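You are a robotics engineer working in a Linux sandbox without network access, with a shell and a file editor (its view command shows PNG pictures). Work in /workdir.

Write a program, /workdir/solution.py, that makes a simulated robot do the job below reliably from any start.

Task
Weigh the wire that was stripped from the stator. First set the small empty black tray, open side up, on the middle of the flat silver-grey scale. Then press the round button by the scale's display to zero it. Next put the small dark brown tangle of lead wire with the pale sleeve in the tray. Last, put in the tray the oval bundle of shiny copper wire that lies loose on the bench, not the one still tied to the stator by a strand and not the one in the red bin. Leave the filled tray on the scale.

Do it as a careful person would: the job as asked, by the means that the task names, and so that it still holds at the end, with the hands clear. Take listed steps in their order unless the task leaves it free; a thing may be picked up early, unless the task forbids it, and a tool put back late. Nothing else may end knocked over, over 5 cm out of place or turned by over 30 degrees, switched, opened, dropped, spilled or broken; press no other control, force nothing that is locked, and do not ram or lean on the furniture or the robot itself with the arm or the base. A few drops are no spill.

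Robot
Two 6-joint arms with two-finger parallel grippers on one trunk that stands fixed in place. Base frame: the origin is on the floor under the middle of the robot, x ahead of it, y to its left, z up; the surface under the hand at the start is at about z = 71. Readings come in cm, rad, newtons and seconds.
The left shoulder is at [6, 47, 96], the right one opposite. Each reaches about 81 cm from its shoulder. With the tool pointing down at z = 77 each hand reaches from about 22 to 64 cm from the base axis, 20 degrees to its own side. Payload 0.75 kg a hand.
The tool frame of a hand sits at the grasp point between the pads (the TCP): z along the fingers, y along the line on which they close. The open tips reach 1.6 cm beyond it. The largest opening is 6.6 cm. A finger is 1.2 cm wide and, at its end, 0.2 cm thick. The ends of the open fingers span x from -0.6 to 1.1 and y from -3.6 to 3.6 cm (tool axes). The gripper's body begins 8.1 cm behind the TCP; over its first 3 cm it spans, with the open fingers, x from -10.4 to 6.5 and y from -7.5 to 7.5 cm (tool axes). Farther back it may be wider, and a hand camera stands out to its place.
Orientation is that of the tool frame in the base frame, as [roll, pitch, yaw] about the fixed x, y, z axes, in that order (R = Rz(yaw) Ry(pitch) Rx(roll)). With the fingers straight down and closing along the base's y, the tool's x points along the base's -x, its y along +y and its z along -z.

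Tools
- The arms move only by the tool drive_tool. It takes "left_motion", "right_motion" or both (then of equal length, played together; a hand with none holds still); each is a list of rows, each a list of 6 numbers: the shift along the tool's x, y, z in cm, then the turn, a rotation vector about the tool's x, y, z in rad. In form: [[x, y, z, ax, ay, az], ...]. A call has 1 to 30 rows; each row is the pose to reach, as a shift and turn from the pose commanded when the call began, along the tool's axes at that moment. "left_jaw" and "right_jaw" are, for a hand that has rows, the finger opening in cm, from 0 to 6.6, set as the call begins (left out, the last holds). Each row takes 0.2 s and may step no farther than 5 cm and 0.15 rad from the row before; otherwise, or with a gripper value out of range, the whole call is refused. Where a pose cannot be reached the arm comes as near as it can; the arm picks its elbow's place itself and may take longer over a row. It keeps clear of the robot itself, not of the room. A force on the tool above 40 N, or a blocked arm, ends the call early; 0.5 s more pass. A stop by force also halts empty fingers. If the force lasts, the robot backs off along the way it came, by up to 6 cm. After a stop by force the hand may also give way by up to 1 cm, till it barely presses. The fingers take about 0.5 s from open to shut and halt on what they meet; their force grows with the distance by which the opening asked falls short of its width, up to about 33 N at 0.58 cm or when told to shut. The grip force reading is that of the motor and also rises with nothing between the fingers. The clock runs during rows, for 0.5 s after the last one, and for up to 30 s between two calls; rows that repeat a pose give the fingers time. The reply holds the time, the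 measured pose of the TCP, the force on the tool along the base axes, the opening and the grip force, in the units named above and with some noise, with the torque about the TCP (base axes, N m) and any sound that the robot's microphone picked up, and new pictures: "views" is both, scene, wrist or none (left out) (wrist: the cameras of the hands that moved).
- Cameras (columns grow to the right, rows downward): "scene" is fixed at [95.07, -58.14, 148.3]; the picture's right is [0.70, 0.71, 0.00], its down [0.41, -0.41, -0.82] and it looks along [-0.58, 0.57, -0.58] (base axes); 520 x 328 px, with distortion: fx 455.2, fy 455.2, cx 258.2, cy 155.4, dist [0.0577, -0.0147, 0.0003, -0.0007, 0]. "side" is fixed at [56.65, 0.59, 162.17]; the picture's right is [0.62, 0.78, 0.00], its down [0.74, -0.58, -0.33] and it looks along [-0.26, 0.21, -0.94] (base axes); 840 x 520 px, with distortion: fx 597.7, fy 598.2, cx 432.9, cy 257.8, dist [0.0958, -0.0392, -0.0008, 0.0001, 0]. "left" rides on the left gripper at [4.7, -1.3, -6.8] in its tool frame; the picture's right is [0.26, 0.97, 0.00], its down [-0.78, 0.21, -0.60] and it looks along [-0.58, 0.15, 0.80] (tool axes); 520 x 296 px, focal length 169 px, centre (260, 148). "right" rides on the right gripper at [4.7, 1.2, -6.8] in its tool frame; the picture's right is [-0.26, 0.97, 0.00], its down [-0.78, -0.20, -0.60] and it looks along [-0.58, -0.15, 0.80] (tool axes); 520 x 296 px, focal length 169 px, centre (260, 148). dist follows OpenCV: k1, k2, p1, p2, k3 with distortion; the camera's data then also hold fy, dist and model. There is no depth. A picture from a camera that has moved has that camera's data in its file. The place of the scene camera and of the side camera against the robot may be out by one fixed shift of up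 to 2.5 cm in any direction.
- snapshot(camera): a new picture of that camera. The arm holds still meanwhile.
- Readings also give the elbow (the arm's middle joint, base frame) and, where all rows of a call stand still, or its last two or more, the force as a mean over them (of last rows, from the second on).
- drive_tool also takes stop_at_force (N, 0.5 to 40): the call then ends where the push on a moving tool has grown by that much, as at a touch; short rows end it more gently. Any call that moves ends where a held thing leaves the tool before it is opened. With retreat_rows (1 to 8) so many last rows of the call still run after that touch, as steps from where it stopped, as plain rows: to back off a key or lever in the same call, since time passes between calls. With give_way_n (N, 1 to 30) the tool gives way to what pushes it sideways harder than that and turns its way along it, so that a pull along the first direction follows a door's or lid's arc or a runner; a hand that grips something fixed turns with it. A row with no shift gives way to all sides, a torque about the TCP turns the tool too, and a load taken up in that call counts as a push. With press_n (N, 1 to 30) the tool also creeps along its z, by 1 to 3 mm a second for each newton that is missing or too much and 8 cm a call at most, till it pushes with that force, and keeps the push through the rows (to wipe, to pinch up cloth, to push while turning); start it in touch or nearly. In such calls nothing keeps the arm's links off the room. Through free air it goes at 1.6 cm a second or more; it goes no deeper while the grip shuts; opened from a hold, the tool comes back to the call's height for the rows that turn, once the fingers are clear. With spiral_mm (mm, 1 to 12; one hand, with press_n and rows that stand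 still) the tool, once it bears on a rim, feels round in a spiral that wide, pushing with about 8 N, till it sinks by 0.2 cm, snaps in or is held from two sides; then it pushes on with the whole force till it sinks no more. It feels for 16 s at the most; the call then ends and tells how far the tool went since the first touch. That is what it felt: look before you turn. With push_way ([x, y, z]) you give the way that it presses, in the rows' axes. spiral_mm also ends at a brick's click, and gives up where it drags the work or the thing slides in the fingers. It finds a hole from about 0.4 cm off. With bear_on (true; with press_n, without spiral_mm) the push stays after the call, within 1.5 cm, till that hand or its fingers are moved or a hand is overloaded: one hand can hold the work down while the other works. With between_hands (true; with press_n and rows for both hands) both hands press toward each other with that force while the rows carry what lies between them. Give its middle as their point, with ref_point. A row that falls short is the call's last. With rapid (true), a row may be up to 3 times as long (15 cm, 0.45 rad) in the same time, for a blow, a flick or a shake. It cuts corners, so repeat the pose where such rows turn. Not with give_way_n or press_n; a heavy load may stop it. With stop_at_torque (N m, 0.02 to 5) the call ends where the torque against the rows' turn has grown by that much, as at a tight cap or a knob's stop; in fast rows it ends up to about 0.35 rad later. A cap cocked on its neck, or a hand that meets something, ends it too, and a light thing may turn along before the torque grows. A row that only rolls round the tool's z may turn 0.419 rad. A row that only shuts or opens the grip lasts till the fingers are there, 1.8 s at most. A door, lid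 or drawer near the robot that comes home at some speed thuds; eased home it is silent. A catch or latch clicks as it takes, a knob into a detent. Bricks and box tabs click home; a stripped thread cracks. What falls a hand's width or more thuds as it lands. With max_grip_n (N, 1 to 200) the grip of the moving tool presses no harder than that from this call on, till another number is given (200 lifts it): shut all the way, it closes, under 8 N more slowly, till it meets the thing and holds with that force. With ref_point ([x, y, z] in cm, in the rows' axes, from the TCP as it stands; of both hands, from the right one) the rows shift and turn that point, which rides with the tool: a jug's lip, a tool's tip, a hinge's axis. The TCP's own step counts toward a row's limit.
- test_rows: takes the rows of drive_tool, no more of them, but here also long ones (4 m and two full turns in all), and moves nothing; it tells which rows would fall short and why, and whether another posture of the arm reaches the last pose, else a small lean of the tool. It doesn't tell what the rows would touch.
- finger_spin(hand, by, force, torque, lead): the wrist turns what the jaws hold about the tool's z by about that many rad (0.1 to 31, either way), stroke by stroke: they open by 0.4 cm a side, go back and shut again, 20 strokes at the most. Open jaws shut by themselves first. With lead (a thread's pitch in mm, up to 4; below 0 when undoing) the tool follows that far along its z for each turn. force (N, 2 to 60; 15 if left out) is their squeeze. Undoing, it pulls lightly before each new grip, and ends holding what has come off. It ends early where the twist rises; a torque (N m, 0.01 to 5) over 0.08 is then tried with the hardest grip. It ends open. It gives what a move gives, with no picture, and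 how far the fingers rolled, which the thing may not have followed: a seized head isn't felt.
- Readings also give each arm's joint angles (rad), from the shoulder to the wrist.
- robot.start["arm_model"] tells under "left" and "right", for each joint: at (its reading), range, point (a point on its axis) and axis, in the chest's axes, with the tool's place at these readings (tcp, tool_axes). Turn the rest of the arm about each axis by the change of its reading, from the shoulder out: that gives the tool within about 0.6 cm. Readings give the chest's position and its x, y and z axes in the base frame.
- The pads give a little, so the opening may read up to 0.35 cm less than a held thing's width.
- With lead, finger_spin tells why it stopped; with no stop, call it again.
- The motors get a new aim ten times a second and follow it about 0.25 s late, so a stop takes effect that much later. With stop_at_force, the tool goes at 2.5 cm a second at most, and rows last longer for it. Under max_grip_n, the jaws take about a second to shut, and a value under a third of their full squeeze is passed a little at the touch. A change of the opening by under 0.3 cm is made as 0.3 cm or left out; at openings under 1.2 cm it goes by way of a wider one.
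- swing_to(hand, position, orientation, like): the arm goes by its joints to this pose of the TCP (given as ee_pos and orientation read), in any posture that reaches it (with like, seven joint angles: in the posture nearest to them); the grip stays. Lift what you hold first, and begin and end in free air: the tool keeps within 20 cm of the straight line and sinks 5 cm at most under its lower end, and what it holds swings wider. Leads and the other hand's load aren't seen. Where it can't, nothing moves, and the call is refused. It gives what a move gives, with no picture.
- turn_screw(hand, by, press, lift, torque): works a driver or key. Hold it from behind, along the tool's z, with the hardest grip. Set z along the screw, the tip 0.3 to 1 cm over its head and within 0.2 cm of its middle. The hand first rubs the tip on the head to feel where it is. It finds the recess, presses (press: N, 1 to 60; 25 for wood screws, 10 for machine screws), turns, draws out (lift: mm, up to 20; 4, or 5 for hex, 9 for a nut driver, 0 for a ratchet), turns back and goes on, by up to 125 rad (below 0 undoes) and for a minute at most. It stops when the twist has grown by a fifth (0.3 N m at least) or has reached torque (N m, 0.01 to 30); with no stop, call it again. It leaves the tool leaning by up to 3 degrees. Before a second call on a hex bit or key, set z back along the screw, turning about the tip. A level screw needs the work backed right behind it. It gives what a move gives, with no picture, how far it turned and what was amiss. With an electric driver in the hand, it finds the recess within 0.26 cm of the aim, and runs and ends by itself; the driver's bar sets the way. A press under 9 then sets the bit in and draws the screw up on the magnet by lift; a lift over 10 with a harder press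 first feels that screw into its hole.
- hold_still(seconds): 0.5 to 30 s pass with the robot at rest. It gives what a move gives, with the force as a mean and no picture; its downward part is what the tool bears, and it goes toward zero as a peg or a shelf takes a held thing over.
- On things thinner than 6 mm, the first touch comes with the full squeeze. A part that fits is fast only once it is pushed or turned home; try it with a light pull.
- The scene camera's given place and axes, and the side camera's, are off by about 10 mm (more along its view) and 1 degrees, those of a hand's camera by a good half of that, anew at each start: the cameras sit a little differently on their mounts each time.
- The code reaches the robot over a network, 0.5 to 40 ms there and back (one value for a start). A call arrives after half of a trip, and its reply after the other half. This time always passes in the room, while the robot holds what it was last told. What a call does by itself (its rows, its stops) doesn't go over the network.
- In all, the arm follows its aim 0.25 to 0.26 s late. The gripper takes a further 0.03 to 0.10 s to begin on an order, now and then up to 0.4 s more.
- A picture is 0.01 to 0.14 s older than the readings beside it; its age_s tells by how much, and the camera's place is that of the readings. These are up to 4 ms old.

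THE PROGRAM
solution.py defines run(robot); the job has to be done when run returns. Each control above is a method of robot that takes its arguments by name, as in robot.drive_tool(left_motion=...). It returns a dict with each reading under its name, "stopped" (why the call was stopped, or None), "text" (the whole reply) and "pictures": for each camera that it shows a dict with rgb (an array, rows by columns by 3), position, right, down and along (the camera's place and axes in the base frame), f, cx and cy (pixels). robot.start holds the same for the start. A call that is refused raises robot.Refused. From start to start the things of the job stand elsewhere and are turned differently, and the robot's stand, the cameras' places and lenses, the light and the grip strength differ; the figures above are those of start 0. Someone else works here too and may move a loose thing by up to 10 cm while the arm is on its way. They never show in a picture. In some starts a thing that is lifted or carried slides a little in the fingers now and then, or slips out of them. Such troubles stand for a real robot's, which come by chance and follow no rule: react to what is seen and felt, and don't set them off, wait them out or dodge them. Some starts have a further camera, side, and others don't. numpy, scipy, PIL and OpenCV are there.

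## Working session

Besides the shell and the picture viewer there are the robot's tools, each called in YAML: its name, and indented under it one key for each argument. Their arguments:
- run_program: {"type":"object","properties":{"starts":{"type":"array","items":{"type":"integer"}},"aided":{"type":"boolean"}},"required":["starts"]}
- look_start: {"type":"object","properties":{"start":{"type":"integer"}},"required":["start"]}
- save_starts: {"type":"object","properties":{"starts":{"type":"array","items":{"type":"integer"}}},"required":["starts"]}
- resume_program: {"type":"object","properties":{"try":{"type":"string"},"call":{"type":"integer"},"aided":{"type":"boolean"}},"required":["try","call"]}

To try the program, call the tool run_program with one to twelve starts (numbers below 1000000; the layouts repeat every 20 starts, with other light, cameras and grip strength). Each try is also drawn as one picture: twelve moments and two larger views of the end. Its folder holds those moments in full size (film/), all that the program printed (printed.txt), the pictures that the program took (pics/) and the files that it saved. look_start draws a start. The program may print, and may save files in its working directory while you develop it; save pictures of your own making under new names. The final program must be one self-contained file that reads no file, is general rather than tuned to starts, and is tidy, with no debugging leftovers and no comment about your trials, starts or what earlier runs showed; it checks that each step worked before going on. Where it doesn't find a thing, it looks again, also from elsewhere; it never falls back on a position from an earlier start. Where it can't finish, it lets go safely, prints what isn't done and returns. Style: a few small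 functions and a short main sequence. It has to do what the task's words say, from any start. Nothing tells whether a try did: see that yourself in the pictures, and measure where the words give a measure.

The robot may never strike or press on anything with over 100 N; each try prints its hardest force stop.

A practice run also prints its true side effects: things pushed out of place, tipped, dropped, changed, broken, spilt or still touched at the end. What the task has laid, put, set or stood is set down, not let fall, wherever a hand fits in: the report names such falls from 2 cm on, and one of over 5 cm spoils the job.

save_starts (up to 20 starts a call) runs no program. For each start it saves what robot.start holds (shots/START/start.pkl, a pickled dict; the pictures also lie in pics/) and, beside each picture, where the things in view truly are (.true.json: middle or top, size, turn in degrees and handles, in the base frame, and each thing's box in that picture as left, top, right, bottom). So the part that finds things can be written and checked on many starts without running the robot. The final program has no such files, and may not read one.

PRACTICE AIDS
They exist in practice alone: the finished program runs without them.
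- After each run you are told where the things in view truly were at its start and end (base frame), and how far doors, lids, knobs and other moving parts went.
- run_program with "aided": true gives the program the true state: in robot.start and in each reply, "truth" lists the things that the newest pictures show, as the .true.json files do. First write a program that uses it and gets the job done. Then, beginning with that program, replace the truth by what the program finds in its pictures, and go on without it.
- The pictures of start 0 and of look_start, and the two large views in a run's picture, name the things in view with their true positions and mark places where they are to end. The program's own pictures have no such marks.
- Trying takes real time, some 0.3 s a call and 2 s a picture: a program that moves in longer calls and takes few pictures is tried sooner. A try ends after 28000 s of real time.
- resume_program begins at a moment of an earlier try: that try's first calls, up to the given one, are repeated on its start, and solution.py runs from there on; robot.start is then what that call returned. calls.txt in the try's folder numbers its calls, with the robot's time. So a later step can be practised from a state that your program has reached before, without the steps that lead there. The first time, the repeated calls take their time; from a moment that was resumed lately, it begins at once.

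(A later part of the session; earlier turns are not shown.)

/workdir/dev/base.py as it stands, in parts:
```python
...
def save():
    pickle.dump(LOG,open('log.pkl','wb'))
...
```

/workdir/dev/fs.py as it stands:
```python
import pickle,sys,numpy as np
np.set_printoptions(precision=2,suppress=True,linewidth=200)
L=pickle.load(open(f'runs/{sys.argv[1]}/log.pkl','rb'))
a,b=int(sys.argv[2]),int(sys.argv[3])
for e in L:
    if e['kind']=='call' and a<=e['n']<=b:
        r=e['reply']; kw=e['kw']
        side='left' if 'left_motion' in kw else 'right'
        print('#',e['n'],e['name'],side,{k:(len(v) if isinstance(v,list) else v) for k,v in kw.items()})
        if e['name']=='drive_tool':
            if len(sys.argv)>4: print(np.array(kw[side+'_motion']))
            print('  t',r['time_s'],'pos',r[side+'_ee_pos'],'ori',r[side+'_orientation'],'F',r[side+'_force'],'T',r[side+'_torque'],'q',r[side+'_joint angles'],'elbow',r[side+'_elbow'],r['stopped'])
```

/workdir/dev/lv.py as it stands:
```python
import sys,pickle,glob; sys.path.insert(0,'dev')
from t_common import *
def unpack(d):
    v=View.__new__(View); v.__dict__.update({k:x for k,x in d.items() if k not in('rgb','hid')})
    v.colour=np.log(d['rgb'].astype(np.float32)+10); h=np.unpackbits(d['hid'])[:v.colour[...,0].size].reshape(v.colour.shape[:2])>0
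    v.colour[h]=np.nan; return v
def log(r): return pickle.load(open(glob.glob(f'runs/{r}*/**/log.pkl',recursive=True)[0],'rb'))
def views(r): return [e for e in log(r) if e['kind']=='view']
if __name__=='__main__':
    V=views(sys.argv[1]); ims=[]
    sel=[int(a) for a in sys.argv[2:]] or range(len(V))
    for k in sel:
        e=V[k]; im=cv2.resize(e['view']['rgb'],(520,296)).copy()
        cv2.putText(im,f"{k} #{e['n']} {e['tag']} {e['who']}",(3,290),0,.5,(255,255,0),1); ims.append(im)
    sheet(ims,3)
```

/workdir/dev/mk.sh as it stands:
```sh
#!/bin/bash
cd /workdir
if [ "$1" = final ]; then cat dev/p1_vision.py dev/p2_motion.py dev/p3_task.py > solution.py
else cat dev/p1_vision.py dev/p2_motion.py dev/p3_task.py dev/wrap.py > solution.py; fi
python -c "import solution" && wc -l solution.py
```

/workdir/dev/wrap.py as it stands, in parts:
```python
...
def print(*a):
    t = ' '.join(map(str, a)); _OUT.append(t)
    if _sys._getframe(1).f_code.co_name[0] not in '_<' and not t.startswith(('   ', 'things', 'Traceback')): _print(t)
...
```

```bash
cd /workdir; sed -n '66,72p' runs/016_start1003/calls.txt | cut -c1-200; python dev/fs.py 016_start1003 68 69 rows | cut -c1-250;  grep -n "tare" -A1 runs/016_start1008/out.txt | cut -c1-170| head; python dev/fs.py 016_start1008 38 39 rows | cut -c1-250; grep -h "take/touch" runs/016_*/out.txt | paste - - | sed 's/persist.put.carry.take.touch//g' | awk '{print}' | sed -E 's/deg \[[^]]*\]//g; s/#[0-9]+ t[0-9]+ //g; s/ +/ /g' | cut -c1-190
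```

```text
66 125.7 s snapshot
67 127.9 s drive_tool
68 129.8 s drive_tool
69 131.3 s drive_tool
70 132.4 s drive_tool
71 133.7 s drive_tool
72 135.6 s drive_tool
# 68 drive_tool left {'left_motion': 7}
[[ 0.12  0.34  0.77 -0.01  0.01 -0.  ]
 [ 0.06  0.41  1.91 -0.01  0.01  0.  ]
 [-0.02  0.51  3.48 -0.01  0.01 -0.  ]
 [-0.1   0.61  5.04 -0.01  0.01 -0.  ]
 [-0.17  0.69  6.18 -0.01  0.01 -0.  ]
 [-0.19  0.72  6.6  -0.01  0.01 -0.01]
 [-0.19  0.72  6.6  -0.01  0.01 -0.01]]
  t 129.8 pos [38.3, 2.68, 75.55] ori [-3.135, -0.078, -2.985] F [-9.5, 11.9, 3.4] T [-0.17, -0.23, 0.03] q [0.915, 0.976, 0.0, 1.023, 0.08, 1.176, 1.04] elbow [23.2, 24.7, 107.89] None
# 69 drive_tool left {'left_motion': 6}
[[-0.04  0.02  0.26 -0.    0.    0.  ]
 [-0.3   0.15  0.93  0.    0.   -0.  ]
 [-0.58 -0.16  1.43  0.01 -0.01 -0.  ]
 [-0.68 -0.12  2.12  0.01 -0.01 -0.  ]
 [-0.72 -0.1   2.38  0.01 -0.01 -0.  ]
 [-0.72 -0.1   2.38  0.01 -0.01 -0.  ]]
  t 131.3 pos [38.37, 2.58, 74.75] ori [-3.133, -0.077, -2.988] F [-3.1, 3.1, 0.3] T [-0.28, -0.24, -0.01] q [0.915, 0.993, 0.0, 1.018, 0.08, 1.162, 1.037] elbow [23.29, 24.5, 107.4] stopped in row 5 (left hand): the force on the tool passed its limi
43:#35 t70 l persist/tare/view_display/view_display/look_from/travel 6 to [30.35  0.37 82.57] err [-0.07 -0.05  0.06] deg [0.1 0.1 0. ] F [-10.1  18.    3.1] gap 6.59
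44-   display False [-0.01 -0.03  0.26]
--
46:#38 t74 l persist/tare/move 5 to [30.34  0.34 76.83] err [ 0.12 -0.22  0.12] deg [-0.3 -0.3 -0.1] F [ 3.  -4.1  4.9] gap 0.0
47:#39 t74 l persist/tare/move 1 to [30.34  0.34 76.83] err [-0.02 -0.13 -0.03] deg [-0.2  0.   0. ] F [ 11.  -17.2  -4.4] gap 0.0
48-   #40 STOP stopped in row 6 (left hand): the force on the tool passed its limit at 40 N (the readings are from after the stop); the commanded pose is now the measured
49:#41 t78 l persist/tare/move 3 to [30.34  0.34 77.83] err [-0.25  0.22 -0.71] deg [ 1.1  0.4 -0. ] F [-1.5  3.3 -9.1] gap 0.0
50:#42 t79 l persist/tare/view_display/view_display/look_from/travel 2 to [30.35  0.37 82.57] err [-0.22 -0.03  0.08] deg [-0.1  0.2  0.4] F [-1.4  2.2 -8.6] gap 0.0
51-#43 grip 6.6 -> 6.57 0.0
# 38 drive_tool left {'left_motion': 6}
[[ 0.18  0.33  0.89 -0.01  0.01  0.  ]
 [ 0.18  0.3   2.34 -0.01  0.    0.  ]
 [ 0.11  0.3   4.13 -0.01 -0.    0.  ]
 [ 0.11  0.27  5.58 -0.01 -0.    0.  ]
 [ 0.11  0.26  6.13 -0.01 -0.    0.  ]
 [ 0.11  0.26  6.13 -0.01 -0.    0.  ]]
  t 73.6 pos [33.23, 2.59, 76.65] ori [3.119, 0.012, -3.074] F [3.0, -4.1, 4.9] T [0.28, 0.25, 0.05] q [1.028, 0.843, 0.0, 1.248, -0.023, 1.066, 1.107] elbow [19.59, 24.38, 111.51] None
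# 39 drive_tool left {'left_motion': 2}
[[-0.07 -0.33 -1.63  0.03 -0.01 -0.  ]
 [-0.07 -0.33 -1.63  0.03 -0.01 -0.  ]]
  t 74.5 pos [33.09, 2.68, 76.5] ori [3.117, 0.007, -3.072] F [11.0, -17.2, -4.4] T [0.34, 0.23, 0.01] q [1.03, 0.843, 0.0, 1.253, -0.019, 1.065, 1.107] elbow [19.59, 24.38, 111.51] None
r 8 to [ 41.31 -28.62 73.3 ] err [0.47 0.35 0.74] F [-7.8 -6.5 17.8] gap 3.59	r 2 to [ 41.31 -28.62 74.34] err [0.14 0.03 0.14] F [ 6.3 6.4 -13.7] gap 3.61
r 8 to [ 43.95 -34.8 73.3 ] err [0.51 0.23 0.8 ] F [-9.6 -1.7 19. ] gap 3.59	r 2 to [ 43.95 -34.8 74.4 ] err [ 0.04 -0. 0.1 ] F [ 7.1 4.2 -13.2] gap 3.59
l 9 to [51.55 14.17 75.22] err [ 0.34 -0.15 0.88] F [-16. 11.3 13.8] gap 3.56	l 2 to [51.55 14.17 76.4 ] err [ 0.09 0.03 -0.26] F [ 18.8 -13.1 -5.1] gap 3.61
r 8 to [ 31.79 -23.03 73.48] err [-0.06 -0.04 0.16] F [-7.9 -9.4 6.3] gap 3.59	r 1 to [ 31.79 -23.03 73.94] err [-0.06 -0.17 0.06] F [ 6.1 7. -9.9] gap 3.59
l 8 to [38.28 41.99 72.69] err [-0.07 0.09 0.3 ] F [-12. 1.9 14.7] gap 5.05	l 1 to [38.28 41.99 73.3 ] err [-0.05 0.02 -0.07] F [ 12.8 1.6 -10.7] gap 4.98
l 8 to [39.71 25.44 73.5 ] err [ 0.22 -0.18 0.62] F [10.2 -7.9 10.4] gap 6.54	l 2 to [39.71 25.44 74.42] err [-0.02 0.02 -0.21] F [16. -9.9 -9.9] gap 6.59
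r 8 to [ 37.93 -22.62 73.48] err [0.1 0.15 0.57] F [-11. -8.5 11.4] gap 3.57	r 2 to [ 37.93 -22.62 74.35] err [-0.07 -0.11 0.11] F [10.5 11.2 -8.9] gap 3.6
l 8 to [43.9 33.5 73.06] err [0.31 0.1 0.29] F [1.5 1.7 7.6] gap 4.98	l 1 to [43.9 33.5 73.65] err [ 0.1 0.01 -0.07] F [12.3 -2. -9.9] gap 5.0
l 8 to [47.47 20.99 73.42] err [ 0.23 -0.25 0.57] F [ 2.6 -0.6 4.1] gap 6.6	l 2 to [47.47 20.99 74.29] err [-0.11 -0.05 0.09] F [18.7 -7.9 -8.6] gap 6.6
r 9 to [ 35. -24.11 73.42] err [ 0.03 -0.03 0.03] F [2.2 2.7 5.2] gap 3.6	r 1 to [ 35. -24.11 73.75] err [-0.02 -0.13 -0.2 ] F [ 9.9 8.2 -10.5] gap 3.6
l 9 to [39.13 36.57 72.69] err [0.18 0.15 0.1 ] F [ 4.2 -0.7 7.5] gap 5.0	l 1 to [39.13 36.57 73.09] err [-0.09 0.22 -0.27] F [ 9.3 -1.8 -11.3] gap 5.0
l 8 to [42.02 20.31 73.22] err [0.05 0.07 0.18] F [ 6.2 -2. 7.7] gap 6.58	l 1 to [42.02 20.31 73.7 ] err [-0.16 0.22 -0.22] F [15.9 -8.5 -6.3] gap 6.6
r 8 to [ 42.3 -26.36 73.48] err [ 0.03 -0.1 0.14] F [-9.3 -5.3 7. ] gap 3.6	r 1 to [ 42.3 -26.36 73.92] err [ 0.07 -0.12 -0.01] F [ 6.9 4.5 -10.4] gap 3.6
l 8 to [45.29 44.31 72.69] err [ 0.19 -0.02 0.15] F [5.2 0.3 4.7] gap 5.0	l 1 to [45.29 44.31 73.14] err [ 0.04 -0.11 -0.21] F [ 12.4 -0.5 -10.5] gap 5.0
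l 8 to [43.06 28.22 73.86] err [ 0.19 -0.28 0.42] F [ 5.7 -3.2 4.8] gap 6.59	l 2 to [43.06 28.22 74.58] err [-0.02 -0.17 0.07] F [ 16.6 -9.9 -10. ] gap 6.59
r 9 to [ 37.81 -23.31 73.44] err [-0.15 0.09 -0.02] F [-6.5 -4.8 6.6] gap 3.61	r 1 to [ 37.81 -23.31 73.72] err [-0.18 0.03 -0.05] F [ 5.1 4.7 -10.4] gap 3.61
l 9 to [53.18 38.32 72.69] err [0.14 0.1 0.17] F [-19. 2.6 10.3] gap 4.93	l 1 to [53.18 38.32 73.16] err [ 0.12 0.1 -0.26] F [ 9.8 0. -9.7] gap 4.99
l 8 to [54.22 24.97 73.22] err [-0.09 0.07 0.02] F [-15.9 5.8 5.9] gap 6.6	l 1 to [54.22 24.97 73.54] err [-0.16 0.13 -0.3 ] F [19.2 -9.4 -7.9] gap 6.6
r 9 to [ 34.96 -27.04 73.42] err [ 0.09 0.08 -0.03] F [-9. -6.1 6.4] gap 3.6	r 1 to [ 34.96 -27.04 73.69] err [ 0.07 0.01 -0.06] F [ 8.1 6.8 -9.2] gap 3.6
l 9 to [45.04 26.59 73.09] err [0.16 0.03 0.2 ] F [ 6.4 -1.7 7.1] gap 5.0	l 1 to [45.04 26.59 73.59] err [-0.19 0.05 -0.09] F [ 8.3 -3.3 -8.2] gap 5.0
l 8 to [45.99 18.8 73.07] err [0.18 0.14 0.1 ] F [ 3.7 -1.6 4.1] gap 6.6	l 1 to [45.99 18.8 73.47] err [-0.09 0.22 -0.36] F [ 19.5 -12.4 -8.7] gap 6.6
r 9 to [ 36.74 -29.79 73.42] err [ 0.17 -0.03 0.07] F [-8.6 -4.8 11.6] gap 3.59	r 1 to [ 36.74 -29.79 73.79] err [ 0.05 -0.15 -0.26] F [ 8.8 4.2 -12.1] gap 3.59
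l 8 to [44.38 35.81 73.09] err [0.19 0.09 0.34] F [ 1.5 0.1 12.6] gap 4.97	l 2 to [44.38 35.81 73.73] err [-0.02 0.06 -0.26] F [10.8 -2.1 -9.8] gap 5.0
l 9 to [47.39 21.01 73.22] err [ 0.02 -0.12 0.4 ] F [-13.5 9.6 6.4] gap 6.56	l 2 to [47.39 21.01 73.92] err [-0.24 0.07 -0.18] F [ 6.2 -3.5 -8.8] gap 6.56
r 9 to [ 36.33 -31.98 73.42] err [0.13 0.06 0.11] F [-6. -3.9 9. ] gap 3.59	r 1 to [ 36.33 -31.98 73.83] err [0.09 0.06 0.12] F [ 7.8 4.7 -11.1] gap 3.6
l 9 to [48.16 26.26 73.06] err [0.17 0.04 0.13] F [ 6.3 -3. 8.2] gap 5.0	l 1 to [48.16 26.26 73.49] err [-0.07 0.17 -0.22] F [ 8.3 -4.2 -7.7] gap 5.0
l 8 to [48.89 19.08 73.07] err [ 0.33 0.08 -0. ] F [ 5.8 -2.5 5.1] gap 6.6	l 1 to [48.89 19.08 73.37] err [ 0.19 0.03 -0.29] F [17.5 -9.2 -8.5] gap 6.6
r 8 to [ 31.1 -29.04 73.27] err [0.31 0.06 0.04] F [3.2 1.5 5.8] gap 3.59	r 1 to [ 31.1 -29.04 73.61] err [ 0.1 0.06 -0.21] F [12.1 7. -9.9] gap 3.59
l 8 to [38.76 39.93 72.69] err [-0.17 0.03 0.35] F [-8.2 3.1 13.9] gap 5.07	l 2 to [38.76 39.93 73.34] err [-0.29 0.02 0.04] F [ 9.7 0.5 -11.5] gap 5.0
l 8 to [43.64 17.68 73.07] err [-0.2 -0.04 0.04] F [ 3. -2.5 4.6] gap 6.59	l 1 to [43.64 17.68 73.41] err [-0.38 0.24 -0.4 ] F [ 15.6 -12.6 -8.7] gap 6.59
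r 9 to [ 38.23 -27.13 73.42] err [-0.1 -0.17 0.1 ] F [3.9 4.3 6.3] gap 3.59	r 1 to [ 38.23 -27.13 73.82] err [-0.17 -0.27 -0.07] F [ 11.7 7.2 -10.9] gap 3.59
r 9 to [ 39.29 -20.18 73.42] err [-0.11 0.08 0.02] F [-9.6 -9.8 6.5] gap 3.59	r 1 to [ 39.29 -20.18 73.74] err [-0.2 0.05 -0.23] F [ 12.6 11.5 -10.8] gap 3.59
l 9 to [44.66 40.89 72.69] err [0.24 0.09 0.3 ] F [ 8.5 2.2 15.2] gap 5.04	l 1 to [44.66 40.89 73.29] err [ 0.03 -0.02 -0.29] F [10. -0.8 -8.4] gap 5.0
l 8 to [42.2 22.01 73.67] err [ 0.17 -0.35 0.47] F [10.9 -4.5 6.9] gap 6.57	l 2 to [42.2 22.01 74.43] err [-0.22 -0.19 0.18] F [ 18.6 -11.2 -9.2] gap 6.57
r 9 to [ 34.9 -32.69 73.42] err [-0.05 0.01 -0.01] F [-6.3 -3.9 6.2] gap 3.59	r 1 to [ 34.9 -32.69 73.71] err [-0.1 0.06 -0.03] F [ 5.6 3.1 -10.9] gap 3.59
l 9 to [44.02 33.76 73.09] err [0.04 0.2 0.11] F [-12.7 4.7 10. ] gap 5.03	l 1 to [44.02 33.76 73.5 ] err [-0.13 0.21 -0.22] F [ 9. -2.1 -11. ] gap 4.99
l 9 to [44.85 13.67 73.69] err [0.43 0.02 0.56] F [16.6 -7.2 12.2] gap 6.44	l 2 to [44.85 13.67 74.55] err [ 0.11 0.03 -0.23] F [ 20.5 -12.1 -8.1] gap 6.55
```

```bash
cd /workdir; cp solution.py dev/solution_016.py; cat > solution.py <<'E'
import numpy as np
from PIL import Image
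def run(robot):
    rows=np.array([[-0.04,0.02,0.26,0,0,0],[-0.3,0.15,0.93,0,0,0],[-0.58,-0.16,1.43,0.01,-0.01,0],[-0.68,-0.12,2.12,0.01,-0.01,0],[-0.72,-0.1,2.38,0.01,-0.01,0]])
    way=np.vstack([rows[:3],rows[2]+(rows[4]-rows[2])*np.linspace(.2,1,5)[:,None]])
    last=np.zeros(6); ims=[]
    for w in way:
        r=robot.drive_tool(left_motion=[list(w-last)]*2,views="wrist"); last=w
        t={a['name']:a for a in r.get('truth') or []}
        b=t.get('scrap scale tare button',{})
        print(r['left_ee_pos'],r['left_force'],r['left_finger_gap'],r['stopped'] and 'STOP',r.get('heard'),b.get('centre'),{k:v for k,v in b.items() if k in('slid','at','joint')})
        ims.append(np.array(Image.fromarray(r['pictures']['left']['rgb'][60:180,200:330]).resize((390,360),Image.BICUBIC)))
    Image.fromarray(np.vstack([np.hstack(ims[:4]),np.hstack(ims[4:])])).save('press.png')
E
```

```text
(no output)
```

resume_program:
  try: "016_start1003"
  call: 68
  aided: true

```text
start 1003: the program ran to its end; ended at 137 s after 8 calls; force stops 1, the hardest at 40 N; side effects: scale tare is still touched; picture: runs/017_start1003/film.png
truly, at the start (base frame, cm): small tray middle [39.3, -20.4, 72.5], turned -83.0 degrees; scrap scale pan top [47.8, 8.0, 72.8], turned -90.0 degrees; scrap scale tare button middle [37.4, 2.5, 72.9], slid to -0.0 (shut 0.0, open 0.2); lead wire tangle middle [49.9, 38.0, 72.2], turned 148.0 degrees; finished copper bundle middle [48.1, 26.5, 73.3], turned -91.0 degrees; plain winding frame middle [30.0, 28.1, 79.1], turned -53.0 degrees; nearly stripped stator middle [33.3, 30.6, 79.1], turned -53.0 degrees; terminal winding frame middle [36.6, 33.1, 79.2], turned -53.0 degrees; copper wire middle [35.7, 24.3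, 77.1]; spring clip middle [61.3, -14.2, 72.6], turned -60.0 degrees; scrap scale middle [46.0, 8.0, 71.9], turned -90.0 degrees; copper wire ball middle [22.1, 18.7, 72.8], turned -62.0 degrees; long bolt middle [31.6, -36.2, 71.4], turned 132.0 degrees; copper lead snip middle [22.1, -31.8, 71.2], turned 0.0 degrees; copper lead snip middle [25.1, -39.9, 71.2], turned -70.0 degrees; broken plastic piece middle [64.4, 23.8, 72.8], turned -80.0 degrees
truly, at the end (base frame, cm): small tray middle [48.0, 7.5, 74.3], turned -88.0 degrees; scrap scale pan top [47.8, 8.0, 72.8], turned -90.0 degrees; scrap scale tare button middle [37.4, 2.5, 72.8], slid to 0.12 (shut 0.0, open 0.2); lead wire tangle middle [49.9, 38.0, 72.2], turned 148.0 degrees; finished copper bundle middle [48.1, 26.5, 73.3], turned -91.0 degrees; scrap scale middle [46.0, 8.0, 71.9], turned -90.0 degrees; copper wire middle [35.7, 24.3, 77.1]; copper wire ball middle [22.1, 18.7, 72.8], turned -62.0 degrees; plain winding frame middle [30.0, 28.1, 79.1], turned -53.0 degrees; spring clip middle [61.3, -14.2, 72.6], turned -60.0 degrees; nearly stripped stator middle [33.3, 30.6, 79.1], turned -53.0 degrees; plywood board middle [67.6, 7.3, 71.6], turned -89.0 degrees; terminal winding frame middle [36.6, 33.1, 79.2], turned -53.0 degrees; broken plastic piece middle [67.6, 14.6, 72.8], turned 50.0 degrees; long bolt middle [31.6, -36.2, 71.4], turned 132.0 degrees; copper lead snip middle [25.1, -39.9, 71.2], turned -70.0 degrees
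truly, parts that move: scrap scale tare button slides from 0 (shut) to 2 (open) mm: -0 at the start, -0 to 1.6 on the way, 1.2 at the end; pliers handle turns from 0 (shut) to 32 (open) degrees: 0 at the start, 0 to 0 on the way, 0 at the end
[38.23, 2.74, 75.31] [-5.9, 7.6, 6.0] 0.0 None None [37.4, 2.5, 72.9] {}
[38.3, 2.81, 74.75] [-7.4, 7.2, 7.7] 0.0 None click [37.4, 2.5, 72.7] {}
[38.47, 2.6, 74.81] [0.3, -0.2, 0.0] 0.0 STOP None [37.4, 2.5, 72.8] {}
[38.43, 2.62, 74.83] [-2.7, 3.5, 1.7] 0.0 None None [37.4, 2.5, 72.8] {}
[38.43, 2.62, 74.83] [0.5, -0.4, 2.2] 0.0 None None [37.4, 2.5, 72.8] {}
[38.44, 2.61, 74.83] [-9.3, 11.1, 5.2] 0.0 None None [37.4, 2.5, 72.8] {}
[38.47, 2.57, 74.82] [-5.1, 5.2, 6.1] 0.0 None None [37.4, 2.5, 72.8] {}
[38.47, 2.57, 74.8] [-9.6, 11.7, 6.3] 0.0 None None [37.4, 2.5, 72.8] {}
```

```bash
cd /workdir; cp runs/017_start1003/press.png dev/v.png; python dev/lv.py 016_start1003 2>/dev/null >/dev/null; python - <<'E'
import sys; sys.path.insert(0,'dev')
from lv import *
V=views('016_start1003')
ks=[k for k,e in enumerate(V) if 'tare' in e['who']][:4]
print([(k,V[k]['who']) for k in ks])
a=cv2.imread('runs/017_start1003/press.png')
b=np.hstack([cv2.resize(V[k]['view']['rgb'],(520,296))[:,:,::-1] for k in ks[:3]])
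cv2.imwrite('dev/v.png',np.vstack([a,b]))
E
```

```text
[(14, 'persist/tare/view_display/view_display/look_from'), (15, 'persist/tare/view_display/view_display/look_from'), (16, 'persist/tare/view_display/view_display/inspect/look_at/look_from'), (17, 'persist/tare/view_display/view_display/look_from')]
```

View /workdir/dev/v.png

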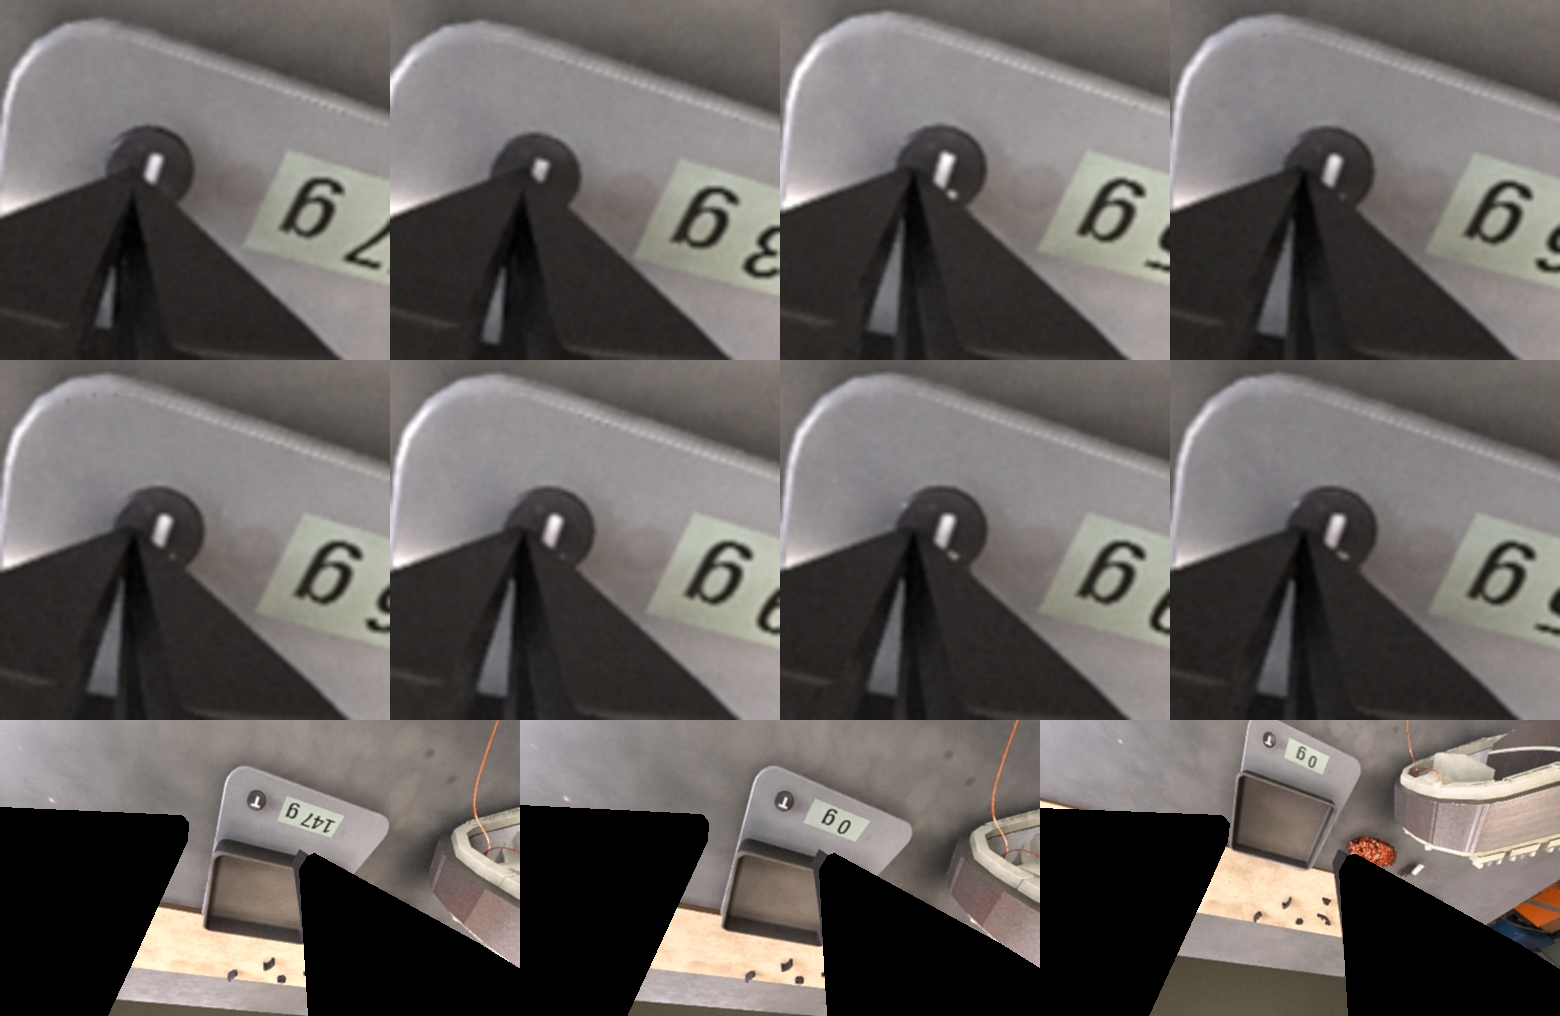

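```bash
cd /workdir; dev/mk.sh; for r in runs/01[56]_*; do echo ${r:5} $(grep "^camera" $r/out.txt | cut -c8- | tr -s ' ') $(grep calibrated $r/out.txt | sed -n '2p;4p' | cut -c12- | tr -s ' '); done; ls runs/016_start1003/pics | head -8; ls dev
```

```text
999 solution.py
015_start1000 left [ 0.06 -0.3 -0.5 0. -0. 0. ] right [ 0.22 0.13 -0.49 -0. 0. 0. ] right [-0.76 2.95 -0.32] [-3.22 -2.32 -2.19] left [-0.79 2.16 0.14] [ 0.2 -2.62 -4.95]
015_start1001 left [-0.13 -0.3 -0.29 0. 0. -0.01] right [ 0.07 0.05 -0.28 -0.01 -0. 0. ] right [ 1.42 -3.33 -0.04] [ 0.17 -1.87 -0.59] left [ 1.69 -3.35 0.16] [ 2.53 -0.36 -0.34]
015_start1002 left [-0.13 0.36 -0.63 0. 0. 0. ] right [ 0.33 0.12 0.11 -0. -0. 0. ] right [ 0.31 -0.81 0.45] [ 2.77 0. -5.03] left [ 0.65 -0.98 0.34] [0.13 0.59 1.89]
015_start1003 left [-0.06 0.24 0.84 -0.02 -0. -0.06] right [-0.58 -1.39 0.32 0. -0. 0.01] right [ 0.04 -0.67 0.16] [ 3.31 -1.36 -0.04] left [ 0.07 -1.59 1.14] [ 0.87 -4.62 -8.3 ]
015_start1004 left [ 0.15 -0.16 -0.26 0.01 0. 0. ] right [-0.59 0.37 0.55 -0. -0. 0. ] right [-1.53 -0.61 0.62] [ 0.6 -1.23 0.2 ] left [-1.38 -1.64 0.1 ] [ 4.48 -3.25 0.33]
015_start1005 left [ 0.39 0.49 -0.22 -0. 0. 0. ] right [ 0.18 0.49 -0.67 -0.01 -0. 0. ] right [-0.87 -1.34 0.16] [-0.19 -2.76 3.16] left [-0.72 -1.1 0.35] [-0.99 2.81 1.54]
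015_start1006 left [-0.37 0.25 -0.13 0. -0.01 -0.01] right [-0.07 0.16 -0.42 -0.01 -0. -0. ] right [-0.99 0.51 -0.38] [-1.52 -4.57 2.95] left [-1.16 -0.28 0.16] [-1.53 -0.12 3.24]
015_start1007 left [-0.2 -0.15 -0.35 0. -0.02 -0. ] right [ 0.49 -0.38 -0.42 -0.01 0.01 0.01] right [ 1.3 1.97 -0.22] [-1.33 -2.76 2.82] left [1.37 2.31 0.29] [ 2.42 0.09 -3.03]
015_start1008 left [ 0.5 -0.07 0.2 0.01 0. -0. ] right [-0.33 0.09 -0.09 -0.01 -0. 0. ] right [-2.39 -2.45 0.06] [-1.55 0.72 -1.01] left [-2.76 -2.46 0.32] [-1.65 0.4 -3.91]
015_start1009 left [ 0.46 0.51 0.16 -0.01 0. 0. ] right [ 0.78 0.49 -1.22 -0.01 -0. -0. ] right [-1.55 -1.16 0.06] [-0.88 -0.78 0.78] left [-1.42 -0.38 0.18] [ 2.27 0.08 -2.05]
015_start1010 left [ 1.08 0.07 -0.68 -0. 0. -0.01] right [-0.22 -0.48 0.61 0.01 0. -0.01] right [-0.04 -1.38 0.32] [ 0.83 1.83 -1.75] left [-0.18 -1.5 0.26] [ 1.84 -3.64 0.37]
015_start1011 left [ 0.24 0.21 0.13 0.01 0. -0. ] right [ 0.74 0.35 -1.14 -0.01 0.01 0. ] right [-0.68 -0.66 0.05] [ 1.46 -3.76 -0.54] left [ 0. -1.15 0.02] [ 3.74 -2.04 -3.94]
016_start1003 left [-0.06 0.24 0.84 -0.02 -0. -0.06] right [-0.58 -1.39 0.32 0. -0. 0.01] right [ 0.07 -0.67 0.17] [ 3.29 -1.32 -0.01] left [ 0.1 -1.57 1.14] [ 0.74 -4.55 -8.28]
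016_start1008 left [ 0.5 -0.07 0.2 0.01 0. -0. ] right [-0.33 0.09 -0.09 -0.01 -0. 0. ] right [-2.35 -2.44 0.1 ] [-1.61 0.82 -0.77] left [-2.77 -2.47 0.3 ] [-1.61 0.37 -4.04]
016_start1012 left [-0.81 0.18 0.55 0. -0. -0.01] right [-0.28 -0.22 0.38 -0. -0. -0.01] right [-2.6 1.53 0.71] [ 4.1 3.72 -2.59] left [-2.25 1.44 0.13] [ 0.95 -0.87 -3.43]
016_start1013 left [ 0.13 0.43 -0.55 -0. 0. -0.02] right [-0.34 0.12 -0.32 0.01 0. -0.01] right [-2.76 -0.57 0.37] [0.25 1.42 1.69] left [-3.12 -0.18 0.12] [-1.28 1.62 1.64]
016_start1014 left [-0.15 -0.15 0.22 0.01 -0. 0. ] right [ 0.24 -0.07 -0.47 0.01 0.01 -0. ] right [-0.81 -0.14 0.13] [ 1.53 0.08 -3.9 ] left [-0.39 0.21 0.16] [ 1.55 1.77 -2.92]
016_start1015 left [ 0.05 -0.57 -0.03 0. -0. 0. ] right [-0.49 0.18 1.08 -0. 0. -0. ] right [ 2.28 -0.03 0.1 ] [ 1.82 0.46 -1.82] left [ 2.56 -0.05 0.01] [ 3.62 -0.02 -1.43]
016_start1016 left [ 0.33 -0.02 -1.11 0.01 0.01 -0.01] right [ 0.34 -0.11 0.02 -0. 0.01 0. ] right [ 0.14 -1.73 0.19] [-2.39 -1.1 -1.73] left [-0.34 -1.38 0.27] [-0.97 1.07 -0.48]
016_start1017 left [-0.2 0.65 0.35 0. -0. 0. ] right [-0.13 0.5 0.17 -0. -0. 0. ] right [0.94 0.99 0.49] [-1.23 1.07 -0.95] left [0.93 0.99 0.44] [-1.39 1.44 3.35]
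016_start1018 left [ 0.26 -0.21 -0.27 0.01 0. 0. ] right [-1.07 -0.5 0.6 0. 0. -0. ] right [ 2.54 -1.15 0.62] [-0.67 2.23 -4.06] left [ 2.57 -0.8 0.23] [-0.39 1.81 6.31]
016_start1019 left [ 0.06 -0.14 0.45 0. -0. -0. ] right [ 0.32 0.38 -0.88 -0. -0. 0. ] right [-2.05 -1.15 -0.07] [ 2.25 -2.54 -1.67] left [-1.78 -1.81 0.39] [0.67 0.81 2.5 ]
016_start1022 left [ 0.43 0.42 -0.74 0. -0. -0.01] right [-0.51 -0.28 0.48 -0.01 -0.01 0.01] right [-1.08 -0.3 0.35] [ 2.74 0.12 -5.63] left [-0.65 -0.58 0.42] [0.45 0.66 1.24]
016_start1030 left [-0.41 0.66 0.69 0.01 -0. 0. ] right [-0.64 0.26 0.76 -0. -0.01 0. ] right [ 0.22 -2.52 0.28] [ 0.36 2.9 -1.73] left [-0.12 -2.51 0.03] [ 1.73 -3.24 0.67]
000_left.json
000_left.png
000_right.json
000_right.png
000_scene.json
000_scene.png
000_side.json
000_side.png
a1.py
a2.py
a3.py
a4.py
a5.py
a6.py
a7.py
a8.py
ab.py
all1.py
b1.py
base.py
bq.py
c1.py
c2.py
c3.py
c4.py
c5.py
cache.pkl
cache.py
cal.pkl
d1.py
d2.py
d3.py
drift.py
dry.py
dry2.py
ds.py
e1.py
e2.py
e3.py
ev.py
f1.py
f2.py
f3.py
f4.py
fr.py
fs.py
g1.py
g2.py
geo.py
h1.py
k1.py
k2.py
kin.py
logm.py
lv.py
m0.png
m1.png
m2.png
m3.png
mk.sh
mont.py
mv.py
old_p1.txt
old_p2.txt
old_p3.txt
ov.py
p1_before.py
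p1_vision.py
p2_motion.py
p3_task.py
pe.py
pick.py
s1.py
s2.py
s3.py
s4.py
s5.py
solution_015.py
solution_016.py
summ.py
sv.pkl
t1.py
t2.py
t3.py
t4.py
t5.py
t_common.py
v.png
v1.png
wrap.py
```

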